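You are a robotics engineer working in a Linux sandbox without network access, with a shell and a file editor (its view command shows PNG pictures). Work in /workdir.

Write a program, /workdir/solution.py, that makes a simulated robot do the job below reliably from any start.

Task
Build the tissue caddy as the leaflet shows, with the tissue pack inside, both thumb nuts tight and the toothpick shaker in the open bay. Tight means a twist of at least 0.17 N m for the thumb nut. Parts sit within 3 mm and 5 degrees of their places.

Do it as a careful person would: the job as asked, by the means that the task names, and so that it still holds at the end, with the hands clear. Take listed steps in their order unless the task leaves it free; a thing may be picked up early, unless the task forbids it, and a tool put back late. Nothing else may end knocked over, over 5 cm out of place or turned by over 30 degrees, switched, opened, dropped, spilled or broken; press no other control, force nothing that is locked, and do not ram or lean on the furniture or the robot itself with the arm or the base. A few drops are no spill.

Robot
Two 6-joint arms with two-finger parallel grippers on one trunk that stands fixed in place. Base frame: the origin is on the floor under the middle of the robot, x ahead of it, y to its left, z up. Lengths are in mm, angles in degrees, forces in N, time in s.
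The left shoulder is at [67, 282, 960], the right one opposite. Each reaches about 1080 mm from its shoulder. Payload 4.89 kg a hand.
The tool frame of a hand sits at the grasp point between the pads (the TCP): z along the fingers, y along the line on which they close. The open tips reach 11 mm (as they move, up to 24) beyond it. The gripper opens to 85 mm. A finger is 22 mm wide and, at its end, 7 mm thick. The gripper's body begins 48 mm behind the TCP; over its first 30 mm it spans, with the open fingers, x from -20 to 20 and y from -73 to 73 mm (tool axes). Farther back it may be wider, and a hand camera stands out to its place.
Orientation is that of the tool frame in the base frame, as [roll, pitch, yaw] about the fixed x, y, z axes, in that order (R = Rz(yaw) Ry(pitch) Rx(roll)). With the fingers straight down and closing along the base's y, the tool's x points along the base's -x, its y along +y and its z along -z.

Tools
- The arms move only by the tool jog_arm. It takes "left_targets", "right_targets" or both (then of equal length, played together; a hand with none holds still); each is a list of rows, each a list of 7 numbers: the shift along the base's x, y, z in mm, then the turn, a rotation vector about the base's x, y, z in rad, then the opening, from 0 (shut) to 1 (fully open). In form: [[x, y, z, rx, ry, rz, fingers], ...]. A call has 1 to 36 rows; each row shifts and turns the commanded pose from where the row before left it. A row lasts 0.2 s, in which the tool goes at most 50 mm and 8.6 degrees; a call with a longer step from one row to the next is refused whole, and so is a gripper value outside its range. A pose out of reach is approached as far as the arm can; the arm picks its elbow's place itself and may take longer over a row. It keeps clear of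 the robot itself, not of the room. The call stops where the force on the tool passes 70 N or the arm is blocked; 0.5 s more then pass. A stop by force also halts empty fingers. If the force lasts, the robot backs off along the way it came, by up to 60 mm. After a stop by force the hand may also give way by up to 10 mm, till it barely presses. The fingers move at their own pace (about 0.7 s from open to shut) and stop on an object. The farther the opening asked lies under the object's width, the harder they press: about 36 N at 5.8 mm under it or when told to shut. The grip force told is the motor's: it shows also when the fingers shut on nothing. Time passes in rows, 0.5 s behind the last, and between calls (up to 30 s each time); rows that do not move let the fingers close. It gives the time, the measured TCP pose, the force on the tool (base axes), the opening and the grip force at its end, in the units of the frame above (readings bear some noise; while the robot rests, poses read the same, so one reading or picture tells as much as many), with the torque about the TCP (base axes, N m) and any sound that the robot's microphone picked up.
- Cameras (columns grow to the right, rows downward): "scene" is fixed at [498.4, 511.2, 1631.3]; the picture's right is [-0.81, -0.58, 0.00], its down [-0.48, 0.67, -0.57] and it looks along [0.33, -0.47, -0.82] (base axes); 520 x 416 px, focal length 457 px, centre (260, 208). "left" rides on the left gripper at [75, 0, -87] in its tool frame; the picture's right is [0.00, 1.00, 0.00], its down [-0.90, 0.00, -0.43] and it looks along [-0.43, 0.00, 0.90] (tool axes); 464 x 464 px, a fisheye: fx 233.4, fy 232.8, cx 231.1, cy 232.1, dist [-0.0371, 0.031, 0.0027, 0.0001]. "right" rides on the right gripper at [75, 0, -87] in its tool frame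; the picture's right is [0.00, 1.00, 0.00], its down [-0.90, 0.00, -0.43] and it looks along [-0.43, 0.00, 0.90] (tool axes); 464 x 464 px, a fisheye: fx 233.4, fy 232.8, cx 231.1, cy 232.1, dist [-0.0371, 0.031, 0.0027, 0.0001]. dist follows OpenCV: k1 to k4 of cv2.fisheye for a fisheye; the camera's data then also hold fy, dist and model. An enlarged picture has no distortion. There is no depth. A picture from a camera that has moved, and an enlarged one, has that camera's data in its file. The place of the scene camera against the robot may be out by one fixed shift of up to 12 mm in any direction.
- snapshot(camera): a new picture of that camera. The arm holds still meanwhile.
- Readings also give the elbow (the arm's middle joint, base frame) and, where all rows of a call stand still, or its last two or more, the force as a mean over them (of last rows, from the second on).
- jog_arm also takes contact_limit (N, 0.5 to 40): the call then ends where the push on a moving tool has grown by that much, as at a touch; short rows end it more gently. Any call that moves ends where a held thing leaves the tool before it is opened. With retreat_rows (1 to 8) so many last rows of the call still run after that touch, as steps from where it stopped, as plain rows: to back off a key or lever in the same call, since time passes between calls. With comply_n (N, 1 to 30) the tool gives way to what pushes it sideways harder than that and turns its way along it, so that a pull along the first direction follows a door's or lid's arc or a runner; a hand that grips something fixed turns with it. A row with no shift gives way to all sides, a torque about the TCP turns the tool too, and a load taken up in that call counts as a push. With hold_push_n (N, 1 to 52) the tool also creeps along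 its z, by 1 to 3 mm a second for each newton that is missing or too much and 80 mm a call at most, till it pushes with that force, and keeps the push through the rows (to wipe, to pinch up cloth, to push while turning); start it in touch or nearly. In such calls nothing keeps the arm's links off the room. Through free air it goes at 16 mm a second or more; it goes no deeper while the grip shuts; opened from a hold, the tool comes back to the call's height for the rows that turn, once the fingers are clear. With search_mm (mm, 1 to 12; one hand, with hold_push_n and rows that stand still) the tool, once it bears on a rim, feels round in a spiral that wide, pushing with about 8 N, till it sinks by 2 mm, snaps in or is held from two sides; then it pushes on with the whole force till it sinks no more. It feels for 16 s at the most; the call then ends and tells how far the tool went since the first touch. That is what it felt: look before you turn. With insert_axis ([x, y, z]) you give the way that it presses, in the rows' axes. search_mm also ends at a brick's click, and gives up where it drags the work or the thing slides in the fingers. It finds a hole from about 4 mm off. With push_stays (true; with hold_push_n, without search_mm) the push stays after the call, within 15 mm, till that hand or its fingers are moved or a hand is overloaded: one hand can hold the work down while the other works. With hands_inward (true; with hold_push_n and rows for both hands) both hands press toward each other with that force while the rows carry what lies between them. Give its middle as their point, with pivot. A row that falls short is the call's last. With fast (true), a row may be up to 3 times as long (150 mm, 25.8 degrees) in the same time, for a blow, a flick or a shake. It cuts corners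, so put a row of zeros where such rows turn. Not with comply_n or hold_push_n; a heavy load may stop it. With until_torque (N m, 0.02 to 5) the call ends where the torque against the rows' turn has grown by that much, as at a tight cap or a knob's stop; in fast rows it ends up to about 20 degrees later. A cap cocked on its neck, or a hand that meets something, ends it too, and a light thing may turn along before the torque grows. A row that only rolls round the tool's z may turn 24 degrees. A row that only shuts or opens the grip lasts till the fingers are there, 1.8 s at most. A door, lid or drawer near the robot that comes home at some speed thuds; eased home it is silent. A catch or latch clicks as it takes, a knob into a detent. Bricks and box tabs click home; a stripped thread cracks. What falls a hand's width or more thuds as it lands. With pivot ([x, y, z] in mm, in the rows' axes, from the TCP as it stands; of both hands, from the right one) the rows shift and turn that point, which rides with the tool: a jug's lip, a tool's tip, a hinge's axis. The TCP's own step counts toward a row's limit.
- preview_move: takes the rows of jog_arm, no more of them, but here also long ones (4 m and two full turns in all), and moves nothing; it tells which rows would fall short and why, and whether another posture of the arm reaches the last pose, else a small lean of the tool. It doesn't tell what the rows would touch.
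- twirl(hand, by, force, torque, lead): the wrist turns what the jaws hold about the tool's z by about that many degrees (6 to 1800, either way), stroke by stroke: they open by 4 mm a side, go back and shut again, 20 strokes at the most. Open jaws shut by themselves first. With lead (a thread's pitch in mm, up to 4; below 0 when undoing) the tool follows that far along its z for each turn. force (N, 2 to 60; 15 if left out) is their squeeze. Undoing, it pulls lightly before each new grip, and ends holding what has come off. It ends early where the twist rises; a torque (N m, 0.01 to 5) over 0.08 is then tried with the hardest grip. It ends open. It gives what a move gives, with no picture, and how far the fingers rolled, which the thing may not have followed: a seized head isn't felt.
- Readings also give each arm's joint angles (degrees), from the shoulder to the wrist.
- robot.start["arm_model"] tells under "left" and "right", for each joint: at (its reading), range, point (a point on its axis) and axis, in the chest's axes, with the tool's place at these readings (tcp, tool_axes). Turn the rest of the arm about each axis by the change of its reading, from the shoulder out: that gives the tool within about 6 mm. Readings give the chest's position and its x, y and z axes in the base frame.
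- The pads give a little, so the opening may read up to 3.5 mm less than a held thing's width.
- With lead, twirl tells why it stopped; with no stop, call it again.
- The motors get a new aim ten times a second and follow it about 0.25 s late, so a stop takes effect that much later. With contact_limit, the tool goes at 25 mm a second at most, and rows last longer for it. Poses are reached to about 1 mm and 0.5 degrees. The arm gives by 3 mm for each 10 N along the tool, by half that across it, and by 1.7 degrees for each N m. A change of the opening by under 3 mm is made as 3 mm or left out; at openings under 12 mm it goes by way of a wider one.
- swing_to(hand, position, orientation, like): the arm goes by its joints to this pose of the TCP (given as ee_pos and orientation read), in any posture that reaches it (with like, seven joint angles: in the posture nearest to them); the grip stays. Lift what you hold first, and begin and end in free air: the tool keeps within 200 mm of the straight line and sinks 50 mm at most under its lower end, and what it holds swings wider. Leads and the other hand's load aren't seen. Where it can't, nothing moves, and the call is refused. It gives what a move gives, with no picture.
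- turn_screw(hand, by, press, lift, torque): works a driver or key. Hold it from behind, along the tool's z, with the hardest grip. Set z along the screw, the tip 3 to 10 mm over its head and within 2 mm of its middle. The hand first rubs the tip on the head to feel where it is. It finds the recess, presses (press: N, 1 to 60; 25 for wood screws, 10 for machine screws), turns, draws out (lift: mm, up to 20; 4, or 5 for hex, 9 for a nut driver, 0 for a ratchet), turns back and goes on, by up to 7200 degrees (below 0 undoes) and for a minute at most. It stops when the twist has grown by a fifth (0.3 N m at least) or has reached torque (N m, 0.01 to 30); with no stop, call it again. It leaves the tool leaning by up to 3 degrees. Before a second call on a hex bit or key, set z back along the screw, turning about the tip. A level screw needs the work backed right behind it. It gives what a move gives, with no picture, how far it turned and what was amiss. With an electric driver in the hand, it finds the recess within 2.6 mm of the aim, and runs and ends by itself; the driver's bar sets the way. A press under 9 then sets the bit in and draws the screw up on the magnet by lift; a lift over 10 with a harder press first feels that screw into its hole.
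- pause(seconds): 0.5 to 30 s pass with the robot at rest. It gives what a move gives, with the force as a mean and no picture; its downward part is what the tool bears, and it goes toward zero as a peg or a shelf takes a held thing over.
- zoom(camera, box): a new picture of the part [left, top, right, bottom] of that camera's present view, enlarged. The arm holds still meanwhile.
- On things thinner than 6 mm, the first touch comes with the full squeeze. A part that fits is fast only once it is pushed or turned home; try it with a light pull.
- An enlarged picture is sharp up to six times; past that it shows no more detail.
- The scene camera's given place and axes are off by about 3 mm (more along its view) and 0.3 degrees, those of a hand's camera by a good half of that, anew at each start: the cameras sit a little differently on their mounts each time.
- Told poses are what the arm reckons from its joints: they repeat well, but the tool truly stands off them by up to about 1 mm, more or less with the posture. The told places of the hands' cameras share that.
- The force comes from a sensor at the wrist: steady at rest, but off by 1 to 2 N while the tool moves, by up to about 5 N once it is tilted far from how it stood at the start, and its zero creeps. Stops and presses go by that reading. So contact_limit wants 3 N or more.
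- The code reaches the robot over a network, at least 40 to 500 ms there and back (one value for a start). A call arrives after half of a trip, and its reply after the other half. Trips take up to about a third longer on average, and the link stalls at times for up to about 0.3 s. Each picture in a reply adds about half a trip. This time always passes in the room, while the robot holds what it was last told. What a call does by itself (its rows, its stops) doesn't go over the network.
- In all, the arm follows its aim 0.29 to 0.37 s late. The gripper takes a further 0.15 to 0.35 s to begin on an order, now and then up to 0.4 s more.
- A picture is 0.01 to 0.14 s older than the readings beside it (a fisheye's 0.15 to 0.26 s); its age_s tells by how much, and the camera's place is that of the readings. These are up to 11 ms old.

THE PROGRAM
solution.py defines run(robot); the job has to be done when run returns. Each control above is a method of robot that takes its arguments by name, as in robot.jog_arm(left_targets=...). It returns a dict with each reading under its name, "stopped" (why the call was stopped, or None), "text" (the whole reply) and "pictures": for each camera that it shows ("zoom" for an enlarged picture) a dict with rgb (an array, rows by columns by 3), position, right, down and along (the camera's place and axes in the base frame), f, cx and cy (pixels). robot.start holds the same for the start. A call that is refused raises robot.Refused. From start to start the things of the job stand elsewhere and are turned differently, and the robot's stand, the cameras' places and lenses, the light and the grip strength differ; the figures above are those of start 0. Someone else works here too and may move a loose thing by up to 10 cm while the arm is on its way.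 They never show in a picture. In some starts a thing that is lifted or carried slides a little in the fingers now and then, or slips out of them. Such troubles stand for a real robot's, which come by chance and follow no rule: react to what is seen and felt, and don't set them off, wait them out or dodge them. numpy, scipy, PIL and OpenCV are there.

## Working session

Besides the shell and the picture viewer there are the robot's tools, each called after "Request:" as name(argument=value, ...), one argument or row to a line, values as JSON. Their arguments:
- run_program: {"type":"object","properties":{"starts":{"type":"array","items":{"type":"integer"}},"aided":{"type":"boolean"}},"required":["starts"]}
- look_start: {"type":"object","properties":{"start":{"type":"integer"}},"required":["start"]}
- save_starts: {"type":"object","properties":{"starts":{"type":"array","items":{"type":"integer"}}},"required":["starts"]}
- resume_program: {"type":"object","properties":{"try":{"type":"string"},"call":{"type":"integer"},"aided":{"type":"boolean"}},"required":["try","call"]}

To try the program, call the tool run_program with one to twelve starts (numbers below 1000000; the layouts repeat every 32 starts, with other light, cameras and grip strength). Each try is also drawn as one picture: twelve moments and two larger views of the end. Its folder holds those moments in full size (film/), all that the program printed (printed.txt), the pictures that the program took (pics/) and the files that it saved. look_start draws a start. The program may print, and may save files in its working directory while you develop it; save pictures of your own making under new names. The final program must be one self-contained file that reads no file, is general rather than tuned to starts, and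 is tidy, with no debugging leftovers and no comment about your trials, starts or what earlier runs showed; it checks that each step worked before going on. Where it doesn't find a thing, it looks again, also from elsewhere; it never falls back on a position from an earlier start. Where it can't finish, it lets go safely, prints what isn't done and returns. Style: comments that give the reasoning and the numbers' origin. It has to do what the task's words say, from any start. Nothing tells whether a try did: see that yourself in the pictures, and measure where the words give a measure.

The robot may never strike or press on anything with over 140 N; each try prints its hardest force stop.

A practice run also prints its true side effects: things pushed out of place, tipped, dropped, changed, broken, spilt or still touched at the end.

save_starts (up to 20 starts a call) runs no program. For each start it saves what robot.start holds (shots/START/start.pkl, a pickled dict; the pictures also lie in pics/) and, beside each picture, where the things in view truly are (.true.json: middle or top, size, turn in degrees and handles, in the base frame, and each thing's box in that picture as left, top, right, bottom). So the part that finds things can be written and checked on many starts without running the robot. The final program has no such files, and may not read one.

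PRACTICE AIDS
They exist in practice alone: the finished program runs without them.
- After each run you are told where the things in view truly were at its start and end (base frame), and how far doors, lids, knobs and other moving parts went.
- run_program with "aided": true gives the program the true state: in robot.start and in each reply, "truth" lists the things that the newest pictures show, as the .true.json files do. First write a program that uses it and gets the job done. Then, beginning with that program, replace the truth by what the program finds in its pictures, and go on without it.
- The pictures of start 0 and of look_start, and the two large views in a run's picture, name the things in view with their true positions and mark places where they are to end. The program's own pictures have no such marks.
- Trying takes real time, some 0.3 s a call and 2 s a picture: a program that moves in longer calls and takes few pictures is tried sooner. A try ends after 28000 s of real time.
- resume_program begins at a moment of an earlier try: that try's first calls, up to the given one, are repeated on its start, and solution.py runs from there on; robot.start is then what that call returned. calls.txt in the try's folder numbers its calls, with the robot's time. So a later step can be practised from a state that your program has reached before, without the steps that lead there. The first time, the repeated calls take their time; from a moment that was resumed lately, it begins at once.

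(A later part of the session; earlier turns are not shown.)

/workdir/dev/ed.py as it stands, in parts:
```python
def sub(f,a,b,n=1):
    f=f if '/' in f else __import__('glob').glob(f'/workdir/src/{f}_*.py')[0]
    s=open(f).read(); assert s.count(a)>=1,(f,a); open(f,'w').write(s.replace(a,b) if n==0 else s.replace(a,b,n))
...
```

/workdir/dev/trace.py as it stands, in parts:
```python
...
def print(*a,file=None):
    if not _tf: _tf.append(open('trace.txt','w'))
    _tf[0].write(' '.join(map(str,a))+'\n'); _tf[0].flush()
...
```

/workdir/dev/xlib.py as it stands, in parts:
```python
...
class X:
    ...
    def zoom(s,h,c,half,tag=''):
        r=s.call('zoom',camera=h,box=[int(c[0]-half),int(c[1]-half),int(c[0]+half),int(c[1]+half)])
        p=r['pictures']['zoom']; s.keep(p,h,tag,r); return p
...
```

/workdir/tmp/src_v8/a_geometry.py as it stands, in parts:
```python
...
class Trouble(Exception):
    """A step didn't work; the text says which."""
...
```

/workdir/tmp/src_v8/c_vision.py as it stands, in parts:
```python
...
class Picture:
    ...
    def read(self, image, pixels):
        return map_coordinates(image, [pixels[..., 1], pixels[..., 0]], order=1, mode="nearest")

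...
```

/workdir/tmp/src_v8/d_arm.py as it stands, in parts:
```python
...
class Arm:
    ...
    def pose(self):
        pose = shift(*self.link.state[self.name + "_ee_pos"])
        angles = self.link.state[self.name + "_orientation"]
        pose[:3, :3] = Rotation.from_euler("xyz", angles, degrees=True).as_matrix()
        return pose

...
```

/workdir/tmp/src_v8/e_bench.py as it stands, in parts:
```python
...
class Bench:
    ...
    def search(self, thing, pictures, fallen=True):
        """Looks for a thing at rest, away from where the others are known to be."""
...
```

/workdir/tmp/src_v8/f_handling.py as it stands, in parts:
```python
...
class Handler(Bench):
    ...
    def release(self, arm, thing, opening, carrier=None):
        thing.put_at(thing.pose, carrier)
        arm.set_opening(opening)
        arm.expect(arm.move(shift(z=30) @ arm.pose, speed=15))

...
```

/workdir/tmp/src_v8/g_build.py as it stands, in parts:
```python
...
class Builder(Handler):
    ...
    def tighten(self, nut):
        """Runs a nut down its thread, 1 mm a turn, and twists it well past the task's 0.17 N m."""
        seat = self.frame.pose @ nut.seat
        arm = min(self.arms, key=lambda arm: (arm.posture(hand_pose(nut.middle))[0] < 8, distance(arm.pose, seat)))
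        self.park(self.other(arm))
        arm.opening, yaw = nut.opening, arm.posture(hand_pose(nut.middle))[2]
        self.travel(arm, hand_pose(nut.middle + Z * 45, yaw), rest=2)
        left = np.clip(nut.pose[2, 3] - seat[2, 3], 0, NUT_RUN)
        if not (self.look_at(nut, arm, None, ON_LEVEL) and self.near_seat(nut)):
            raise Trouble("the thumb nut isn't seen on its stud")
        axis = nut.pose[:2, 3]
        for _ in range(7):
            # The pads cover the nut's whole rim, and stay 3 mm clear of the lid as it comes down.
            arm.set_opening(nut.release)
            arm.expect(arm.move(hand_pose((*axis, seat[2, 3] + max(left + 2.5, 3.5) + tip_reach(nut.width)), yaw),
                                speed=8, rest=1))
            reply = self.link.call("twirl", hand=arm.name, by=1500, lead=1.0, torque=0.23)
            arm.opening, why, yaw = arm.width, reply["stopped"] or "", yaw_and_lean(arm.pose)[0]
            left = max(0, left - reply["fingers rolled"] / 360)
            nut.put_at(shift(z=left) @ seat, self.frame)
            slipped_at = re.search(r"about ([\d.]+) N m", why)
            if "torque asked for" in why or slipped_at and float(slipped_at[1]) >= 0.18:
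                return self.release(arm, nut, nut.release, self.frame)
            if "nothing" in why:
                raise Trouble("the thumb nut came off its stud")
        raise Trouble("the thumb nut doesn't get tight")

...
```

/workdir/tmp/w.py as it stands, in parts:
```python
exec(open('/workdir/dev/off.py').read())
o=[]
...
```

```bash
cd /workdir && cat src/b_parts.py && grep -h "twirl" runs/037_start271/trace.txt | cut -c1-420; grep -l "slip" runs/0*/trace.txt | while read f; do echo $f; grep -h "twirl" $f | grep -o "slip[^'\"]*" | cut -c1-150; done
```

```text
# --------------------------------------------------------------------------------------------
# The kit and the gripper, as measured in close pictures and by touch. Each shape has its origin
# in the middle of its underside and x along its length.
# --------------------------------------------------------------------------------------------

TABLE = 740.0
FLOOR, RIM, STUD_TIP = 16.0, 78.0, 95.0  # the frame's base, posts and studs end at these heights
POST_XS, POST_Y = (-105.0, 45.0, 105.0), 40.0
STUDS = ((-105.0, -40.0), (45.0, 40.0))
PANEL_HEIGHT, PANEL_LENGTHS = 61.5, {"cross": 71.0, "long": 141.0, "short": 51.0}
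PANEL_SEATS = {"cross": [place(x, 0, FLOOR, 90) for x in POST_XS],
               "long": [place(-30, y, FLOOR) for y in (-POST_Y, POST_Y)],
               "short": [place(75, y, FLOOR) for y in (-POST_Y, POST_Y)]}
PACK_SEAT, LID_SEAT, SHAKER_SEAT = shift(-30, 0, FLOOR), shift(-30, 0, RIM), shift(75, 0, FLOOR)
RACK_FLOOR, RACK_PITCH = 8.0, 32.0
LID_THICKNESS, LID_REST = 8.0, 12.0
PACK_HEIGHT, NUT_HEIGHT, SHAKER_HEIGHT = 50.0, 15.0, 86.0

FRAME = Shape(
    [block((-119, 119), (-54, 54), (2, FLOOR), "walnut", 1.5)]  # it stands on low feet
    + [block((x - 8, x + 8), (y - 8, y + 8), (FLOOR - 1, RIM), "walnut", 0.6)
       for x in POST_XS for y in (-POST_Y, POST_Y)]
    + [lathe([(3, RIM), (3, STUD_TIP - 2), (2.2, STUD_TIP)], None, at, 8) for at in STUDS])
PANELS = {kind: Shape([block((-length / 2, length / 2), (-2.5, 2.5), (0, PANEL_HEIGHT), "pine", 0.6)], 2.5)
          for kind, length in PANEL_LENGTHS.items()}
RACK_SLOTS = [shift(0, RACK_PITCH * k, RACK_FLOOR) for k in range(-3, 4)]
RACK = Shape([block((-45, 45), (-112, 112), (0, RACK_FLOOR), "rack"), block((-20, 20), (-112, 112), (0, 26), "rack")])
# Whichever panel stands in a slot, it takes up at least as much room as a short one does.
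FULL_RACK = Shape(RACK.pieces + [Piece(carry(slot, PANELS["short"].corners), "rack") for slot in RACK_SLOTS])
LID = Shape([block((-83, 83), (14, 50), (0, LID_THICKNESS), "walnut"),
             block((-83, 83), (-50, -14), (0, LID_THICKNESS), "walnut"),
             block((-83, -46), (-50, 50), (0, LID_THICKNESS), "walnut"),
             block((46, 83), (-50, 50), (0, LID_THICKNESS), "walnut")])
CLOSED_FRAME = Shape(FRAME.pieces + [Piece(carry(LID_SEAT, piece.corners), "walnut") for piece in LID.pieces])
PACK = Shape([block((-61, 61), (-28, 28), (0, PACK_HEIGHT), "blue", 4.0)])
# A nut is a disc on a boss. Its side mirrors its surroundings; only the top is sure to be plain brass.
DISC_PROFILE, BOSS_PROFILE = [(10.4, 3.9), (11.3, 4.8), (11.3, 13)], [(5.8, 0), (6.5, 0.7), (6.5, 4.5)]
TOP_PROFILE = [(11.5, 13), (11.5, 14), (10.3, NUT_HEIGHT)]
NUT = Shape([lathe(TOP_PROFILE, "brass", sides=40), lathe(DISC_PROFILE, sides=16), lathe(BOSS_PROFILE, sides=12)])
NUT_BODY = Shape([lathe(DISC_PROFILE[:2] + TOP_PROFILE[1:], "dull brass"),
                  lathe(BOSS_PROFILE, "dull brass", sides=16)])
# Between the pads the top's chamfer mirrors them, and the flat face is all that shows.
NUT_FACE = Shape([lathe([(10.3, 14.5), (10.3, NUT_HEIGHT)], "brass", sides=40), lathe([(9, 5), (9, 14)], sides=12)])
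CAP_PROFILE = [(20, 68), (20, 83), (17, SHAKER_HEIGHT)]
SHAKER = Shape([lathe([(16, 0), (19, 3), (19, 68)], "green"), lathe(CAP_PROFILE)], 3.0)
SHAKER_CAP = Shape([lathe(CAP_PROFILE, "white")], 3.0)  # all that shows of it in the dark bay
LID_STAND = Shape([block((side * 42, side * 65), (-29, 29), (0, LID_REST)) for side in (-1, 1)])
STUD = Shape([lathe([(3, 0), (3, 7), (2.2, 9)], "brass", sides=16)], 1.5)  # the part above the lid
# An A3 sheet that leans back by 26 degrees, from the middle of its foot, with the room behind it.
LEAFLET = Shape([Piece([(x, y, z) for y in (-215, 215) for x, z in ((-8, 0), (122, 270), (200, 0))])])

SLIDE = 22.0  # a thing gripped 25 mm deep can slide down the pads this far and still be held
CAMERA_ON_HAND = shift(75, 0, -87) @ turn(Y * -25.5) @ turn(Z * 90)  # right, down, along


def tip_reach(width):
    """How far the fingertips lie beyond the TCP: 11 mm open and 24 mm shut, on an arc between."""
    return 24.2 - 13.2 * (max(width - 8, 0) / 77) ** 2


def gripper(width, camera=True):
    """The hand in its tool frame, a little oversize."""
    return gripper_shape(round(width), camera)


@functools.cache
def gripper_shape(width, camera):
    tip, half = tip_reach(width), width / 2
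    pieces = [block((-51, 51), (-51, 51), (-300, -75)), block((-22, 22), (-40, 40), (-75, -48))]
    for side in (-1, 1):  # a pad, and the links behind it
        pieces.append(block((-11, 11), (side * half, side * (half + 7.5)), (tip - 38, tip)))
        pieces.append(Piece([(sx * x, side * y, z) for sx in (-1, 1) for x, y, z in (
            (9, half + 7, tip - 16), (9, half + 13, tip - 20), (14, half + 20, tip - 42),
            (20, half + 3, tip - 44), (14, half + 33, tip - 58), (14, 70, -78), (20, 5, -78))]))
    return Shape(pieces + [block((38, 100), (-24, 24), (-135, -78))] * camera)


    [347 872s] twirl >> fingers rolled: 1050.0 | strokes: 7
    [350 938s] twirl >> fingers rolled: 900.0 | strokes: 6
    [353 990s] twirl >> fingers rolled: 361.0 | strokes: 5 | stopped: the twist at the wrist rose to the torque asked for
    [379 1116s] twirl >> fingers rolled: 1050.0 | strokes: 7
    [382 1182s] twirl >> fingers rolled: 900.0 | strokes: 6
    [385 1214s] twirl >> fingers rolled: 97.0 | strokes: 3 | stopped: it turns too hard, or the strokes slip, at about 0.19 N m
runs/020_start38/trace.txt
slip, at about 0.22 N m
runs/020_start43/trace.txt
slip, at about 0.22 N m
runs/021_start32/trace.txt
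slip, at about 0.24 N m
slip, at about 0.19 N m
runs/021_start33/trace.txt
slip, at about 0.23 N m
runs/022_start32/trace.txt
slip, at about 0.23 N m
slip, at about 0.18 N m
slip, at about 0.23 N m
runs/022_start39/trace.txt
slip, at about 0.17 N m
slip, at about 0.21 N m
slip, at about 0.21 N m
runs/025_start64/trace.txt
slip, at about 0.21 N m
slip, at about 0.21 N m
runs/029_start76/trace.txt
slip, at about 0.20 N m
runs/037_start271/trace.txt
slip, at about 0.19 N m
```

```bash
cd /workdir; cat dev/trace.py; cat dev/sum.sh; ls runs | tail -20
```

```text
import pickle, time, traceback
np.set_printoptions(precision=2, suppress=True, linewidth=190)
_tf=[]
def print(*a,file=None):
    if not _tf: _tf.append(open('trace.txt','w'))
    _tf[0].write(' '.join(map(str,a))+'\n'); _tf[0].flush()
def _ti(self,t): Exception.__init__(self,t); print('trying again:',t)
Trouble.__init__=_ti
PICS=[]; LINK=[None]; TRUTH={}
def sp(T): return "None" if T is None else f"({T[0,3]:.2f},{T[1,3]:.2f},{T[2,3]:.2f}) yaw {yaw_of(T):.2f} tilt {angle_between(T[:3,2],Z):.2f}"
def tnow(): return f"[{LINK[0].n} {LINK[0].state['t']:.0f}s]"
REPLIES=[]; REPLAY=[]
def dump(): pickle.dump(PICS,open('log.pkl','wb')); pickle.dump(REPLIES,open('replies.pkl','wb'))
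def show(a,tag=''):
    L=a.link.state; h=a.name
    print(f"  {tnow()} {tag} {h}",L[h+'_ee_pos'],L[h+'_orientation'],'F',L[h+'_contact_force'],'T',L[h+'_torque'],'w',L[h+'_gripper_width'],L[h+'_gripper_force'])
def note(r): return ' | '.join(l for l in r['text'].split('\n') if l.strip() and not l.startswith(('left_','right_','chest','t:','left joints','right joints')))
_call=Link.call
def call(self,name,**k):
    LINK[0]=self; self.n=getattr(self,'n',0)+1
    if REPLAY:
        nm,r=REPLAY.pop(0)
        if nm!=name: raise RuntimeError(f'replay out of step at {self.n}: {name} for {nm}')
        self.state.update(r)
        if not REPLAY: print('---- live ----')
    else: r=_call(self,name,**k)
    REPLIES.append((name,r))
    if name=='zoom' and r.get('truth') and JOB[0]: compare(r['truth'])
    if name!='zoom':
        t=note(r)
        if r.get('stopped') or name!='jog_arm' or 'sound' in t.lower() or 'short' in t.lower(): print('   ',tnow(),name,'>>',t.replace('the force on the tool changed by as much as was asked; the commanded pose now lies on the row\'s line, as far along as the tool got','TOUCH')[:330])
    return r
Link.call=call
NAMES={'caddy frame':'frame','slotted lid':'lid','toothpick shaker':'shaker','panel stand':'rack'}; SAID={}
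def compare(truth):
    for t in truth:
        TRUTH[t['name'],tuple(t['centre'])]=t
        n=NAMES.get(t['name'],t['name']); c=np.array(t['centre']); mine=[x for x in JOB[0].things() if x.name==n and x.local is not None and n!='leaflet']
        if not mine: continue
        x=min(mine,key=lambda x:np.linalg.norm(carry(x.pose,x.shape.middle)-c)); d=c-carry(x.pose,x.shape.middle)
        if n in('rack','frame'): d[2]=0
        if x.carrier is JOB[0].frame and np.linalg.norm(d)<7: continue
        dy=(t['yaw']-yaw_of(x.pose)+45)%90-45 if len(x.yaws)>1 else 0
        if (np.linalg.norm(d)>5 or abs(dy)>3 or abs(t.get('tilt',0)-angle_between(x.pose[:3,2],Z))>4) and (n,*c) not in SAID:
            SAID[(n,*c)]=1; print('      !! truth',n,c,'yaw',t['yaw'],'tilt',t.get('tilt'),'off',d,f'{dy:.0f}')
_ph=Arm.photograph
def ph(self,*a,**k):
    p=_ph(self,*a,**k); p.id=len(PICS)
    PICS.append(dict(rgb=p.rgb,f=p.f,centre=p.centre,told=p.told,pose=p.pose,white=self.white,hand=self.pose,w=self.width,arm=self.name,call=self.link.n,truth=self.link.state.get('truth'),
        things=[(t.name,t.pose) for t in JOB[0].things() if t.local is not None] if JOB[0] else []))
    return p
Arm.photograph=ph
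key=lambda s:s.colour.replace(' ','')+f'{s.size:.0f}'+'c'*(len(s.pieces)>10)
JOB=[None]; QUIET=[0]
_fit=fit_outlines
def fit_outlines(fits,pictures,*a,**k):
    G=[f.pose for f in fits]; r=_fit(fits,pictures,*a,**k)
    if not QUIET[0]:
        for f,g in zip(fits,G): print(f"      fit {f.shape.colour}{f.shape.size:.0f} p{[p.id for p in pictures]} {f.share:.2f} n{f.count} d",steps_of(inv(f.axes)@f.pose@inv(f.local)),steps_of(r) if k.get('shaky') and f is fits[0] else '')
        for p in pictures: PICS[p.id]['fits']=[(key(f.shape),f.pose) for f in fits]; PICS[p.id]['pose2']=p.pose
    return r
_loc=locate
def locate(shape,rests,pictures,*a,**k):
    QUIET[0]=1; F=_loc(shape,rests,pictures,*a,**k); QUIET[0]=0
    print(f"      locate {shape.colour}{shape.size:.0f} p{[p.id for p in pictures]}",[f"{f.pose[0,3]:.0f},{f.pose[1,3]:.0f},{f.pose[2,3]:.0f},{yaw_of(f.pose):.0f} s{f.score:.2f} {f.share:.2f}" for f in F[:3]]); return F
def wrapm(cls,name,post=None):
    if not hasattr(cls,name): return
    f=getattr(cls,name)
    def g(self,*a,**k):
        d=' '.join(getattr(x,'name','') or (f'{x:.1f}' if isinstance(x,(int,float)) else '') for x in a)
        if LINK[0] and not post: print(tnow(),name,d)
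        r=f(self,*a,**k)
        if post: post(self,a,r,d)
        return r
    setattr(cls,name,g)
_best=best_fit
def best_fit(shape,guesses,loose,pictures,*a,**k):
    q=QUIET[0]; QUIET[0]=1; f=_best(shape,guesses,loose,pictures,*a,**k); QUIET[0]=q
    if not q:
        print(f"      best {shape.colour}{shape.size:.0f} p{[p.id for p in pictures]} {f.share:.2f} n{f.count} d",steps_of(inv(f.axes)@f.pose@inv(guesses[len(guesses)//2 if len(guesses)>5 else 0])@f.axes))
        for p in pictures: PICS[p.id]['fits']=[(key(shape),f.pose)]
    return f
_rec=Builder.recover
def rec(self,*a,**k):
    import sys
    return _rec(self,*a,**k)
_per=Builder.persist
def per(self,step,*a):
    def st(*a):
        try: return step(*a)
        except Trouble: raise
        except Exception: print('Error',traceback.format_exc()[-900:]); raise
    return _per(self,st,*a)
Builder.persist=per
wrapm(Builder,'calibrate',lambda s,a,r,d:print('   mount',steps_of(s.arms[0].mount),steps_of(s.arms[1].mount),sp(s.frame.pose)))
wrapm(Builder,'put_in',lambda s,a,r,d:print('   MISFIT',a[1].name,steps_of(shift(*-a[1].shape.middle)@inv(s.frame.pose@a[1].seat)@a[1].pose@shift(*a[1].shape.middle))[[0,1,5]]))
_ex=Arm.jog
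def jog(self,rows,**k):
    r=_ex(self,rows,**k)
    if len(rows)==8 and rows[0][2]==1.2: show(self,'PULL')
    return r
Arm.jog=jog
wrapm(Builder,'find_again',lambda s,a,r,d:print('   found',sp(a[0].pose)))
for n in 'survey read_rack calibrate find_again set_aside put_away bring_frame fit fit_nut recover tighten press_home stand_up hand_over'.split(): wrapm(Builder,n)
wrapm(Handler,'lower',lambda s,a,r,d:show(a[0],f'lower {d} -> {r:.1f}'))
wrapm(Arm,'set_opening',lambda s,a,r,d:show(s,f'opening {d}'))
wrapm(Arm,'settle',lambda s,a,r,d:print('  ',tnow(),'settled',steps_of(shift(*-a[2])@inv(a[0])@s.pose@shift(*a[2]))))
wrapm(Builder,'measure',lambda s,a,r,d:a[1].carrier is a[0] and print('   in hand',steps_of(a[1].local@DOWN if a[1].local[0,0]<0 else a[1].local@turn(X*180)),'frame',sp(s.frame.pose)))
wrapm(Arm,'glide',lambda s,a,r,d:show(s,'glide'))
wrapm(Handler,'choose_grasp',lambda s,a,r,d:r and not QUIET[0] and print('   grasp',d,r[0].name,(a[0].pose@r[1].pose)[:3,3],yaw_and_lean(a[0].pose@r[1].pose),'goal',sp(r[2][-1])))
_init=Bench.__init__
def init(self,robot): _init(self,robot); JOB[0]=self; LINK[0]=self.link; self.link.n=0
Bench.__init__=init
_run=run
def run(robot):
    t0=time.process_time()
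    if robot.start['t']>0:
        import glob
        old=pickle.load(open(glob.glob('/workdir/runs/'+open('/workdir/tmp/resume.txt').read().strip()+'*/replies.pkl')[0],'rb'))
        n=min(range(len(old)),key=lambda k:abs(old[k][1]['t']-robot.start['t']))
        REPLAY.extend(old[1:n+1])
        class R:
            start=old[0][1]
            def __getattr__(s,name,robot=robot): return getattr(robot,name)
        robot=R()
    REPLIES.append(('start',robot.start))
    try: _run(robot)
    except Exception: print(traceback.format_exc()[-700:])
    print('END',tnow(),len(PICS),'pictures, cpu',round(time.process_time()-t0)); dump()
def quiet(cls,name,post):
    f=getattr(cls,name)
    def g(self,*a,**k):
        q=QUIET[0]; QUIET[0]=1
        try: r=f(self,*a,**k)
        finally: QUIET[0]=q
        if not q: post(self,a,r)
        return r
    setattr(cls,name,g)
quiet(Builder,'examine',lambda s,a,r:print('   examined',r,sp(a[0].pose),'p',len(PICS)-3))
quiet(Builder,'choose_tipping',lambda s,a,r:r and a[1] is a[0].local and print('   tipping',r[0].name,yaw_and_lean(a[0].pose@r[1].pose),'to',sp(r[2][-1])))
# injected slips: DROPS maps a thing's name to the travel calls' (count, share of rows)
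DROPS={}
_tr=Bench.travel
def travel(self,arm,goal,rest=1):
    load=self.carried(arm); plan=load and DROPS.get(load[0].name)
    if plan and np.linalg.norm((goal-arm.pose)[:2,3])>60:
        share=plan.pop(0)
        if share is not None:
            oj=arm.jog
            def cut(rows,**k):
                del arm.jog
                n=max(1,int(len(rows)*share)); keep=arm.opening; op=min(85,arm.width+16)
                R=[[*map(float,r),(keep if i<max(0,n-2) else op)/85 if keep>0 or i>=max(0,n-2) else 0.0] for i,r in enumerate(rows[:n+2][:36])]
                arm.link.call('jog_arm',**{arm.name+'_targets':R}); arm.link.call('pause',seconds=1); arm.set_opening(keep)
                print('INJECTED drop of',load[0].name,f'{share:.2f}',arm.pose[:3,3]); return 'the held thing left the tool'
            arm.jog=cut
    return _tr(self,arm,goal,rest)
Bench.travel=travel
#!/bin/sh
# sum.sh batch
for d in /workdir/runs/$1_start*; do echo "== $(basename $d) $(grep END $d/trace.txt)"; grep "trying again\|Not done\|Error\|!! truth\|heard\|left the tool" $d/trace.txt | cut -c1-${2:-150} | head -${3:-14}; done
036_start47
036_start51
036_start66
036_start67
036_start74
036_start76
036_start79
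036_start83
037_start256
037_start260
037_start264
037_start271
037_start272
037_start273
037_start274
037_start275
037_start276
037_start277
038_start271
039_start271
```

```bash
cd /workdir && cat > solution.py <<'EOF'
import numpy as np
def run(robot):
    def jog(rows,o,**k):
        return robot.jog_arm(right_targets=[[0,0,0,0,0,float(np.radians(a)),o/85] for a in rows],**k)
    def sh(tag,r): print(tag,r['t'],r['right_joint angles'][-1],r['right_torque'],r['right_contact_force'],r['right_gripper_width'],r['right_gripper_force'],r.get('fingers rolled'),r['stopped'] and r['stopped'][:90])
    def look():
        r=robot.zoom(camera='right',box=[150,200,310,360])
        print([(t['name'],t['yaw']) for t in r['truth'] if 'nut' in t['name'] or 'frame' in t['name']])
    look()
    sh('free',jog([0]*4,34))
    sh('back',jog([8]*10+[0]*3,34))
    sh('shut',jog([0]*2,0))
    sh('rest',jog([0]*4,0))
    sh('until',jog([-6]*12,0,until_torque=0.22))
    sh('rest',jog([0]*4,0))
    sh('open',jog([0]*2,34))
    look()
    for k in range(3):
        sh('shut',jog([0]*2,0))
        sh('undo',jog([6]*12,0))
        sh('open',jog([0]*2,34))
        look()
        sh('twirl',robot.twirl(hand='right',by=400,lead=1.0,torque=0.23))
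        look()
EOF
```

```text
(no output)
```

Request:
resume_program(
  try="runs/037_start271",
  call=385,
  aided=true,
)

```text
start 271: the program ran to its end; ended at 1368 s after 27 calls; force stops 0; side effects: none; picture: runs/040_start271/film.png
truly, at the start (base frame, mm): caddy frame middle [910.0, 27.0, 787.0], turned 97.0 degrees; cross panel middle [668.0, 215.0, 779.0], turned -32.0 degrees; cross panel middle [720.0, 296.0, 779.0], turned -32.0 degrees; cross panel middle [754.0, 350.0, 779.0], turned -32.0 degrees; long panel middle [771.0, 377.0, 779.0], turned -32.0 degrees; long panel middle [702.0, 269.0, 779.0], turned -32.0 degrees; short panel middle [685.0, 242.0, 779.0], turned -32.0 degrees; short panel middle [737.0, 323.0, 779.0], turned -32.0 degrees; tissue pack middle [758.0, -260.0, 765.0], turned 69.0 degrees; slotted lid middle [926.0, -218.0, 756.0], turned -121.0 degrees; toothpick shaker middle [719.0, -114.0, 783.0], turned 128.0 degrees; thumb nut middle [746.0, 63.0, 747.0], turned -89.0 degrees; thumb nut middle [788.0, 50.0, 747.0], turned 175.0 degrees; panel stand middle [720.0, 296.0, 753.0], turned -122.0 degrees
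truly, at the end (base frame, mm): caddy frame middle [788.0, 52.0, 787.0], turned 108.0 degrees; cross panel middle [775.0, 95.0, 787.0], turned 18.0 degrees; cross panel middle [820.0, -48.0, 787.0], turned 18.0 degrees; cross panel middle [757.0, 152.0, 787.0], turned 17.0 degrees; long panel middle [759.0, 11.0, 787.0], turned -72.0 degrees; short panel middle [803.0, 135.0, 787.0], turned -72.0 degrees; short panel middle [727.0, 110.0, 787.0], turned -73.0 degrees; tissue pack middle [795.0, 23.0, 781.0], turned 108.0 degrees; slotted lid middle [798.0, 23.0, 822.0], turned -72.0 degrees; toothpick shaker middle [719.0, -114.0, 783.0], turned 128.0 degrees; thumb nut middle [736.0, 82.0, 833.0], turned -84.0 degrees; thumb nut middle [858.0, -36.0, 833.0], turned -178.0 degrees; panel stand middle [719.0, 296.0, 753.0], turned -122.0 degrees; lid rest middle [926.0, -218.0, 746.0], turned -121.0 degrees; leaflet middle [1144.0, 98.0, 873.0], turned -96.0 degrees
[('caddy frame', 108.0), ('thumb nut', -79.0), ('thumb nut', -178.0)]
free 1216.3 98.1 [0.09, 0.12, -0.02] [0.7, -0.4, -1.1] 34.0 0.0 None None
back 1219.9 17.8 [0.06, 0.07, -0.03] [0.3, -0.2, -1.5] 34.0 0.1 None None
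shut 1221.7 17.8 [0.05, 0.06, -0.03] [0.4, -0.6, -1.4] 22.7 20.7 None None
rest 1223.5 17.8 [0.04, 0.04, -0.03] [1.1, -0.5, -1.5] 22.7 21.3 None None
until 1228.1 90.0 [-0.01, 0.02, 0.11] [0.3, 0.3, -1.6] 22.7 20.6 None None
rest 1229.9 90.1 [0.03, 0.06, 0.03] [0.6, 0.1, -1.7] 22.7 20.4 None None
open 1231.7 90.1 [0.01, 0.01, -0.03] [-0.1, 0.1, -1.6] 34.3 0.0 None None
[('caddy frame', 108.0), ('thumb nut', -80.0), ('thumb nut', -178.0)]
shut 1234.1 90.1 [0.02, 0.07, -0.04] [0.4, 0.1, -1.6] 22.7 20.7 None None
undo 1237.5 18.1 [0.14, 0.1, -0.16] [0.0, -1.5, -0.4] 22.4 20.8 None None
open 1239.3 18.0 [0.1, 0.03, -0.04] [0.1, -0.4, -1.2] 34.0 0.1 None None
[('caddy frame', 108.0), ('thumb nut', -69.0), ('thumb nut', -178.0)]
twirl 1269.4 0.8 [-0.01, 0.15, -0.02] [0.8, 0.2, -0.8] 34.3 0.1 130.0 it turns too hard, or the strokes slip, at about 0.20 N m
[('caddy frame', 108.0), ('thumb nut', -80.0), ('thumb nut', -178.0)]
shut 1271.6 0.8 [-0.02, 0.13, -0.01] [1.5, 0.4, -0.9] 22.4 20.2 None None
undo 1275.0 -71.3 [0.01, 0.2, -0.15] [0.4, 0.1, -0.9] 22.7 20.7 None None
open 1276.8 -71.4 [0.02, 0.08, -0.03] [0.5, 0.1, -1.1] 34.0 0.0 None None
[('caddy frame', 108.0), ('thumb nut', -79.0), ('thumb nut', -178.0)]
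twirl 1323.7 148.8 [-0.08, 0.05, -0.02] [0.3, 0.8, -1.9] 34.8 0.0 360.0 it turns too hard, or the strokes slip, at about 0.20 N m
[('caddy frame', 108.0), ('thumb nut', -83.0), ('thumb nut', -178.0)]
shut 1326.0 148.7 [-0.03, 0.05, 0.0] [0.2, 0.6, -1.6] 22.7 21.2 None None
undo 1329.4 77.2 [0.09, 0.05, -0.18] [0.0, -0.8, -0.9] 22.4 20.8 None None
open 1331.2 77.1 [0.09, 0.02, -0.01] [0.1, -0.4, -1.4] 34.3 0.1 None None
[('caddy frame', 108.0), ('thumb nut', -82.0), ('thumb nut', -178.0)]
twirl 1367.2 116.3 [0.04, 0.14, -0.03] [1.0, -0.1, -0.5] 34.0 0.1 400.0 None
[('caddy frame', 108.0), ('thumb nut', -84.0), ('thumb nut', -178.0)]
```

```bash
cd /workdir && cat > tmp/grip.py <<'EOF'
import glob,re,pickle,collections
S={}
for d in sorted(glob.glob('runs/0[2-3]*_start*')):
    try: t=open(d+'/trace.txt').read()
    except: continue
    st=int(d.split('start')[1])
    g=collections.defaultdict(list)
    for m in re.finditer(r'opening [\d.]+ (left|right).* w ([\d.]+) ([\d.]+)',t):
        if 20<float(m[2])<24 and float(m[3])>5: g[m[1]].append(float(m[3]))
    ends=[]
    for l in t.split('\n'):
        if 'twirl' in l and 'stopped' in l:
            m=re.search(r'about ([\d.]+)',l); ends.append(m[1] if m else 'ok' if 'asked' in l else '?')
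    if ends: S.setdefault(st,[]).append((d[5:8],{k[0]:max(v) for k,v in g.items()},ends))
rows=sorted(S.items(),key=lambda kv:min([min(x[1].values()) for x in kv[1] if x[1]] or [99]))
for st,v in rows[:45]: print(st,v[-1][1],[(x[0],*x[2]) for x in v])
print(len(rows),[min([min(x[1].values()) for x in v if x[1]] or [99]) for st,v in rows[45:]])
EOF
python3 tmp/grip.py
```

```text
108 {'r': 16.1} [('029', 'ok', 'ok')]
129 {'l': 16.1, 'r': 16.2} [('031', 'ok', 'ok')]
74 {'r': 17.4, 'l': 20.3} [('025', 'ok', 'ok')]
166 {'l': 17.4, 'r': 18.5} [('032', 'ok', 'ok')]
277 {'r': 17.6, 'l': 20.5} [('037', 'ok', 'ok')]
200 {'r': 19.6, 'l': 17.7} [('033', 'ok', 'ok')]
135 {'r': 17.8, 'l': 17.9} [('031', 'ok', 'ok')]
137 {'r': 17.9, 'l': 18.0} [('032', 'ok', 'ok')]
16 {'r': 18.0} [('033', 'ok', 'ok')]
107 {'l': 21.0, 'r': 18.1} [('029', 'ok', 'ok')]
164 {'l': 18.1, 'r': 18.4} [('032', 'ok', 'ok')]
226 {'r': 18.1} [('034', 'ok', 'ok')]
264 {'r': 18.1, 'l': 19.9} [('037', 'ok', 'ok')]
110 {'l': 18.9, 'r': 18.4} [('029', 'ok', 'ok'), ('030', 'ok', 'ok')]
132 {'r': 18.7, 'l': 18.4} [('031', 'ok', 'ok')]
175 {'l': 19.1, 'r': 18.6} [('032', 'ok', 'ok')]
111 {'l': 19.8, 'r': 18.8} [('029', 'ok', 'ok')]
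136 {'r': 20.1, 'l': 19.0} [('031', 'ok', 'ok')]
134 {'r': 19.2, 'l': 24.9} [('031', 'ok', 'ok')]
141 {'r': 19.2} [('031', 'ok', 'ok')]
49 {'l': 19.3, 'r': 19.3} [('034', 'ok', 'ok')]
52 {'r': 19.6, 'l': 20.5} [('034', 'ok', 'ok')]
106 {'r': 19.7, 'l': 26.2} [('029', 'ok', 'ok')]
98 {'r': 19.7} [('030', 'ok', 'ok')]
160 {'l': 19.7, 'r': 19.8} [('032', 'ok', 'ok')]
79 {'l': 26.0, 'r': 19.8} [('029', 'ok', 'ok')]
105 {'r': 20.3, 'l': 20.2} [('029', 'ok', 'ok')]
21 {'r': 20.2} [('033', 'ok', 'ok')]
271 {'l': 20.9, 'r': 20.3} [('037', 'ok', '0.19')]
78 {'l': 20.5} [('029', 'ok', 'ok')]
32 {'l': 20.6, 'r': 20.9} [('021', '0.24', '0.19'), ('022', '0.23', '0.18', '0.23')]
20 {'r': 21.2, 'l': 21.2} [('033', 'ok', 'ok')]
64 {'l': 21.6, 'r': 21.3} [('025', '0.21', '0.21')]
33 {'l': 21.4, 'r': 22.3} [('021', '0.23'), ('022', 'ok', 'ok')]
50 {'r': 21.8, 'l': 21.4} [('034', 'ok', 'ok')]
39 {'r': 22.1, 'l': 21.7} [('022', '0.17', '0.21', '0.21')]
101 {'r': 28.9, 'l': 21.7} [('030', 'ok', 'ok')]
17 {'l': 21.7, 'r': 27.5} [('033', 'ok', 'ok')]
38 {'r': 22.2, 'l': 21.8} [('020', 'ok', '0.22')]
260 {'r': 22.4, 'l': 22.0} [('037', 'ok', 'ok')]
73 {'r': 22.5, 'l': 23.3} [('025', 'ok', 'ok')]
76 {'r': 22.5} [('029', 'ok', '0.20')]
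138 {'r': 23.2} [('031', 'ok', 'ok')]
43 {'l': 23.5, 'r': 24.7} [('020', '0.22', '?'), ('022', 'ok')]
199 {'r': 24.5, 'l': 24.9} [('033', 'ok', 'ok')]
86 [24.7, 24.9, 25.9, 26.3, 26.5, 26.5, 27.2, 27.3, 27.9, 28.3, 29.6, 29.7, 29.8, 29.9, 30.6, 30.9, 31.2, 31.3, 31.8, 32.1, 33.1, 33.2, 33.5, 33.6, 34.1, 34.4, 34.9, 36.0, 36.7, 37.3, 37.5, 38.3, 39.0, 39.4, 39.5, 40.3, 40.5, 42.4, 43.2, 43.2, 43.8]
```

```bash
cd /workdir && cat > solution.py <<'EOF'
import numpy as np
def run(robot):
    def jog(rows,o,**k):
        return robot.jog_arm(right_targets=[[0,0,0,0,0,float(np.radians(a)),o/85] for a in rows],**k)
    def sh(tag,r): print(tag,r['t'],r['right_joint angles'][-1],r['right_ee_pos'][2],r['right_torque'][2],r['right_gripper_width'],r.get('fingers rolled'),r.get('strokes'),r['stopped'] and r['stopped'][:90])
    def look():
        r=robot.zoom(camera='right',box=[150,200,310,360])
        print('    ',[(t['name'][:5],t['yaw']) for t in r['truth'] if 'nut' in t['name'] or 'frame' in t['name']][:2])
    look()
    for tq,f in ((0.09,15),(0.13,15),(0.17,15),(0.23,15),(0.23,60),(0.3,60)):
        sh('undo',robot.twirl(hand='right',by=-120,force=60))
        look()
        sh(f'twirl {tq} {f}',robot.twirl(hand='right',by=500,torque=tq,force=f))
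        look()
EOF
```

```text
(no output)
```

Request:
resume_program(
  try="runs/037_start271",
  call=385,
  aided=true,
)

```text
start 271: the program ran to its end; ended at 1462 s after 25 calls; force stops 0; side effects: none; picture: runs/041_start271/film.png
truly, at the start (base frame, mm): caddy frame middle [910.0, 27.0, 787.0], turned 97.0 degrees; cross panel middle [668.0, 215.0, 779.0], turned -32.0 degrees; cross panel middle [720.0, 296.0, 779.0], turned -32.0 degrees; cross panel middle [754.0, 350.0, 779.0], turned -32.0 degrees; long panel middle [771.0, 377.0, 779.0], turned -32.0 degrees; long panel middle [702.0, 269.0, 779.0], turned -32.0 degrees; short panel middle [685.0, 242.0, 779.0], turned -32.0 degrees; short panel middle [737.0, 323.0, 779.0], turned -32.0 degrees; tissue pack middle [758.0, -260.0, 765.0], turned 69.0 degrees; slotted lid middle [926.0, -218.0, 756.0], turned -121.0 degrees; toothpick shaker middle [719.0, -114.0, 783.0], turned 128.0 degrees; thumb nut middle [746.0, 63.0, 747.0], turned -89.0 degrees; thumb nut middle [788.0, 50.0, 747.0], turned 175.0 degrees; panel stand middle [720.0, 296.0, 753.0], turned -122.0 degrees
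truly, at the end (base frame, mm): caddy frame middle [789.0, 51.0, 787.0], turned 108.0 degrees; cross panel middle [776.0, 94.0, 787.0], turned 18.0 degrees; cross panel middle [821.0, -49.0, 787.0], turned 18.0 degrees; cross panel middle [758.0, 151.0, 787.0], turned 17.0 degrees; long panel middle [760.0, 10.0, 787.0], turned -72.0 degrees; short panel middle [805.0, 134.0, 787.0], turned -72.0 degrees; short panel middle [728.0, 110.0, 787.0], turned -73.0 degrees; tissue pack middle [796.0, 22.0, 781.0], turned 108.0 degrees; slotted lid middle [799.0, 22.0, 822.0], turned -72.0 degrees; toothpick shaker middle [719.0, -114.0, 783.0], turned 128.0 degrees; thumb nut middle [737.0, 82.0, 833.0], turned -85.0 degrees; thumb nut middle [858.0, -37.0, 833.0], turned -178.0 degrees; panel stand middle [719.0, 296.0, 753.0], turned -122.0 degrees; lid rest middle [926.0, -218.0, 746.0], turned -121.0 degrees; leaflet middle [1144.0, 98.0, 873.0], turned -96.0 degrees
     [('caddy', 108.0), ('thumb', -79.0)]
undo 1228.9 86.8 853.2 -0.02 34.3 -12.0 2 it turns too hard, or the strokes slip, at about 0.21 N m
     [('caddy', 108.0), ('thumb', -79.0)]
twirl 0.09 15 1242.0 86.6 853.4 -0.02 34.3 0.0 2 the twist at the wrist rose to the torque asked for
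     [('caddy', 108.0), ('thumb', -79.0)]
undo 1257.1 74.6 853.4 -0.01 34.3 -12.0 2 it turns too hard, or the strokes slip, at about 0.22 N m
     [('caddy', 108.0), ('thumb', -71.0)]
twirl 0.13 15 1270.3 76.0 853.5 -0.01 34.3 0.0 2 the twist at the wrist rose to the torque asked for
     [('caddy', 108.0), ('thumb', -69.0)]
undo 1279.7 -43.8 853.9 -0.02 34.3 -120.0 2 None
     [('caddy', 108.0), ('thumb', 51.0)]
twirl 0.17 15 1297.1 37.8 853.7 0.0 34.3 136.0 3 the twist at the wrist rose to the torque asked for
     [('caddy', 108.0), ('thumb', -78.0)]
undo 1311.6 26.5 853.7 -0.02 34.3 -12.0 2 it turns too hard, or the strokes slip, at about 0.19 N m
     [('caddy', 108.0), ('thumb', -69.0)]
twirl 0.23 15 1342.2 5.8 853.0 -0.01 34.0 120.0 4 it turns too hard, or the strokes slip, at about 0.21 N m
     [('caddy', 108.0), ('thumb', -79.0)]
undo 1356.8 -5.9 852.9 -0.01 34.3 -12.0 2 it turns too hard, or the strokes slip, at about 0.19 N m
     [('caddy', 108.0), ('thumb', -79.0)]
twirl 0.23 60 1398.0 133.6 852.3 -0.01 34.3 500.0 4 None
     [('caddy', 108.0), ('thumb', -83.0)]
undo 1412.6 122.5 851.8 -0.04 34.0 -12.0 2 it turns too hard, or the strokes slip, at about 0.22 N m
     [('caddy', 108.0), ('thumb', -82.0)]
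twirl 0.3 60 1461.6 81.5 850.4 -0.03 34.3 500.0 4 None
     [('caddy', 108.0), ('thumb', -85.0)]
```

```bash
cd /workdir && cat > solution.py <<'EOF'
import numpy as np
def run(robot):
    def sh(tag,r): print(tag,r['t'],r['right_joint angles'][-1],r['right_ee_pos'][2],r['right_torque'][2],r['right_gripper_width'],r.get('fingers rolled'),r.get('strokes'),r['stopped'] and r['stopped'][:90])
    def look():
        r=robot.zoom(camera='right',box=[150,200,310,360])
        print('    ',[(t['name'][:5],t['yaw']) for t in r['truth'] if 'nut' in t['name'] or 'frame' in t['name']][:2])
    look()
    for tq,f,ld in ((0.18,15,1),(0.18,15,1),(0.18,15,0),(0.18,60,0),(0.19,15,0),(0.2,15,0),(0.2,60,0),(0.23,15,0),(0.23,8,0),(0.18,15,0)):
        sh(f'twirl {tq} {f} {ld}',robot.twirl(hand='right',by=150,torque=tq,force=f,**({'lead':1.0} if ld else {})))
        look()
EOF
grep -c "twirl" runs/03[1-7]*/trace.txt | cut -d: -f2 | sort | uniq -c
```

```text
     23 0
     35 4
      9 5
      7 6
```

Request:
resume_program(
  try="runs/037_start271",
  call=385,
  aided=true,
)

```text
start 271: the program ran to its end; ended at 1518 s after 21 calls; force stops 0; side effects: none; picture: runs/042_start271/film.png
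truly, at the start (base frame, mm): caddy frame middle [910.0, 27.0, 787.0], turned 97.0 degrees; cross panel middle [668.0, 215.0, 779.0], turned -32.0 degrees; cross panel middle [720.0, 296.0, 779.0], turned -32.0 degrees; cross panel middle [754.0, 350.0, 779.0], turned -32.0 degrees; long panel middle [771.0, 377.0, 779.0], turned -32.0 degrees; long panel middle [702.0, 269.0, 779.0], turned -32.0 degrees; short panel middle [685.0, 242.0, 779.0], turned -32.0 degrees; short panel middle [737.0, 323.0, 779.0], turned -32.0 degrees; tissue pack middle [758.0, -260.0, 765.0], turned 69.0 degrees; slotted lid middle [926.0, -218.0, 756.0], turned -121.0 degrees; toothpick shaker middle [719.0, -114.0, 783.0], turned 128.0 degrees; thumb nut middle [746.0, 63.0, 747.0], turned -89.0 degrees; thumb nut middle [788.0, 50.0, 747.0], turned 175.0 degrees; panel stand middle [720.0, 296.0, 753.0], turned -122.0 degrees
truly, at the end (base frame, mm): caddy frame middle [787.0, 51.0, 787.0], turned 108.0 degrees; cross panel middle [775.0, 94.0, 787.0], turned 18.0 degrees; cross panel middle [820.0, -49.0, 787.0], turned 18.0 degrees; cross panel middle [756.0, 151.0, 787.0], turned 18.0 degrees; long panel middle [759.0, 10.0, 787.0], turned -72.0 degrees; long panel middle [835.0, 35.0, 787.0], turned -72.0 degrees; short panel middle [803.0, 134.0, 787.0], turned -72.0 degrees; short panel middle [727.0, 109.0, 787.0], turned -72.0 degrees; tissue pack middle [795.0, 22.0, 781.0], turned 108.0 degrees; slotted lid middle [797.0, 22.0, 822.0], turned -72.0 degrees; toothpick shaker middle [719.0, -114.0, 783.0], turned 128.0 degrees; thumb nut middle [736.0, 81.0, 833.0], turned -90.0 degrees; thumb nut middle [857.0, -37.0, 833.0], turned -178.0 degrees; panel stand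 middle [719.0, 296.0, 753.0], turned -122.0 degrees; lid rest middle [926.0, -218.0, 746.0], turned -121.0 degrees; leaflet middle [1144.0, 98.0, 873.0], turned -96.0 degrees
     [('caddy', 108.0), ('thumb', -79.0)]
twirl 0.18 15 1 1238.6 51.2 853.2 -0.02 34.8 73.0 3 the twist at the wrist rose to the torque asked for
     [('caddy', 108.0), ('thumb', -80.0)]
twirl 0.18 15 1 1275.1 55.3 853.1 -0.01 35.1 101.0 5 the twist at the wrist rose to the torque asked for
     [('caddy', 108.0), ('thumb', -82.0)]
twirl 0.18 15 0 1316.0 101.5 851.0 -0.02 34.8 110.0 5 the twist at the wrist rose to the torque asked for
     [('caddy', 107.0), ('thumb', -84.0)]
twirl 0.18 60 0 1343.2 56.3 851.1 -0.01 34.8 68.0 3 the twist at the wrist rose to the torque asked for
     [('caddy', 107.0), ('thumb', -85.0)]
twirl 0.19 15 0 1375.7 116.3 850.8 -0.03 34.0 150.0 5 None
     [('caddy', 107.0), ('thumb', -86.0)]
twirl 0.2 15 0 1404.1 145.8 850.5 -0.01 34.3 150.0 4 None
     [('caddy', 107.0), ('thumb', -87.0)]
twirl 0.2 60 0 1433.0 115.3 850.7 -0.03 34.0 150.0 3 None
     [('caddy', 108.0), ('thumb', -88.0)]
twirl 0.23 15 0 1451.8 145.3 850.4 -0.03 34.3 150.0 2 None
     [('caddy', 107.0), ('thumb', -89.0)]
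twirl 0.23 8 0 1477.7 114.9 850.8 -0.03 34.0 150.0 3 None
     [('caddy', 107.0), ('thumb', -89.0)]
twirl 0.18 15 0 1517.4 48.7 850.8 -0.06 34.3 150.0 4 None
     [('caddy', 108.0), ('thumb', -90.0)]
```

```bash
cd /workdir && cat dev/ed.py && cat > tmp/e.py <<'EOF'
import sys; sys.path.insert(0,'/workdir/dev')
from ed import *
sub('g','''        axis = nut.pose[:2, 3]
        for _ in range(7):
''','''        axis, twist = nut.pose[:2, 3], 0.23
        for calls in range(1, 8):
''')
sub('g','lead=1.0, torque=0.23)','lead=1.0, torque=twist)')
sub('g','''float(slipped_at[1]) >= 0.18:
                return self.release(arm, nut, nut.release, self.frame)
            if "nothing" in why:
                raise Trouble("the thumb nut came off its stud")
''','''float(slipped_at[1]) >= min(twist, 0.21):
                return self.release(arm, nut, nut.release, self.frame)
            if "nothing" in why:
                raise Trouble("the thumb nut came off its stud")
            # Three calls cover the thread's length. A weak grip slips on the tight nut, perhaps
            # unnoticed, so from then on the nut only has to stand just over the task's twist.
            if slipped_at or calls >= 3:
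                twist = 0.18
''')
EOF
python3 tmp/e.py && ./mk.sh dev && echo 037_start271 > tmp/resume.txt && sed -n '/def tighten/,/def fit_nut/p' src/g_build.py
```

```text
def sub(f,a,b,n=1):
    f=f if '/' in f else __import__('glob').glob(f'/workdir/src/{f}_*.py')[0]
    s=open(f).read(); assert s.count(a)>=1,(f,a); open(f,'w').write(s.replace(a,b) if n==0 else s.replace(a,b,n))
def between(f,a,b,new):
    f=f if '/' in f else __import__('glob').glob(f'/workdir/src/{f}_*.py')[0]
    s=open(f).read(); i=s.index(a); j=s.index(b,i+1) if b else len(s); open(f,'w').write(s[:i]+new+s[j:])
    def tighten(self, nut):
        """Runs a nut down its thread, 1 mm a turn, and twists it well past the task's 0.17 N m."""
        seat = self.frame.pose @ nut.seat
        arm = min(self.arms, key=lambda arm: (arm.posture(hand_pose(nut.middle))[0] < 8, distance(arm.pose, seat)))
        self.park(self.other(arm))
        arm.opening, yaw = nut.opening, arm.posture(hand_pose(nut.middle))[2]
        self.travel(arm, hand_pose(nut.middle + Z * 45, yaw), rest=2)
        left = np.clip(nut.pose[2, 3] - seat[2, 3], 0, NUT_RUN)
        if not (self.look_at(nut, arm, None, ON_LEVEL) and self.near_seat(nut)):
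            raise Trouble("the thumb nut isn't seen on its stud")
        axis, twist = nut.pose[:2, 3], 0.23
        for calls in range(1, 8):
            # The pads cover the nut's whole rim, and stay 3 mm clear of the lid as it comes down.
            arm.set_opening(nut.release)
            arm.expect(arm.move(hand_pose((*axis, seat[2, 3] + max(left + 2.5, 3.5) + tip_reach(nut.width)), yaw),
                                speed=8, rest=1))
            reply = self.link.call("twirl", hand=arm.name, by=1500, lead=1.0, torque=twist)
            arm.opening, why, yaw = arm.width, reply["stopped"] or "", yaw_and_lean(arm.pose)[0]
            left = max(0, left - reply["fingers rolled"] / 360)
            nut.put_at(shift(z=left) @ seat, self.frame)
            slipped_at = re.search(r"about ([\d.]+) N m", why)
            if "torque asked for" in why or slipped_at and float(slipped_at[1]) >= min(twist, 0.21):
                return self.release(arm, nut, nut.release, self.frame)
            if "nothing" in why:
                raise Trouble("the thumb nut came off its stud")
            # Three calls cover the thread's length. A weak grip slips on the tight nut, perhaps
            # unnoticed, so from then on the nut only has to stand just over the task's twist.
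            if slipped_at or calls >= 3:
                twist = 0.18
        raise Trouble("the thumb nut doesn't get tight")

    def fit_nut(self, nut, stud):
```

Request:
resume_program(
  try="runs/037_start271",
  call=385,
  aided=true,
)

```text
start 271: the program crashed; ended at 1214 s after 0 calls; force stops 0; side effects: none; picture: runs/043_start271/film.png
truly, at the start (base frame, mm): caddy frame middle [910.0, 27.0, 787.0], turned 97.0 degrees; cross panel middle [668.0, 215.0, 779.0], turned -32.0 degrees; cross panel middle [720.0, 296.0, 779.0], turned -32.0 degrees; cross panel middle [754.0, 350.0, 779.0], turned -32.0 degrees; long panel middle [771.0, 377.0, 779.0], turned -32.0 degrees; long panel middle [702.0, 269.0, 779.0], turned -32.0 degrees; short panel middle [685.0, 242.0, 779.0], turned -32.0 degrees; short panel middle [737.0, 323.0, 779.0], turned -32.0 degrees; tissue pack middle [758.0, -260.0, 765.0], turned 69.0 degrees; slotted lid middle [926.0, -218.0, 756.0], turned -121.0 degrees; toothpick shaker middle [719.0, -114.0, 783.0], turned 128.0 degrees; thumb nut middle [746.0, 63.0, 747.0], turned -89.0 degrees; thumb nut middle [788.0, 50.0, 747.0], turned 175.0 degrees; panel stand middle [720.0, 296.0, 753.0], turned -122.0 degrees
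truly, at the end (base frame, mm): caddy frame middle [789.0, 51.0, 787.0], turned 108.0 degrees; cross panel middle [776.0, 94.0, 787.0], turned 18.0 degrees; cross panel middle [822.0, -49.0, 787.0], turned 18.0 degrees; cross panel middle [757.0, 151.0, 787.0], turned 18.0 degrees; long panel middle [760.0, 9.0, 787.0], turned -72.0 degrees; short panel middle [805.0, 134.0, 787.0], turned -72.0 degrees; short panel middle [728.0, 109.0, 787.0], turned -72.0 degrees; tissue pack middle [797.0, 22.0, 781.0], turned 109.0 degrees; slotted lid middle [799.0, 22.0, 822.0], turned -72.0 degrees; toothpick shaker middle [719.0, -114.0, 783.0], turned 128.0 degrees; thumb nut middle [737.0, 81.0, 833.0], turned -79.0 degrees; thumb nut middle [859.0, -37.0, 833.0], turned -178.0 degrees; panel stand middle [719.0, 296.0, 753.0], turned -122.0 degrees; lid rest middle [926.0, -218.0, 746.0], turned -121.0 degrees; leaflet middle [1144.0, 98.0, 873.0], turned -96.0 degrees
Traceback (most recent call last):
  File "solution.py", line 2081, in run
    n=min(range(len(old)),key=lambda k:abs(old[k][1]['t']-robot.start['t']))
  File "solution.py", line 2081, in <lambda>
    n=min(range(len(old)),key=lambda k:abs(old[k][1]['t']-robot.start['t']))
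                                           ~~~~~~~~~^^^^^
KeyError: 't'
```

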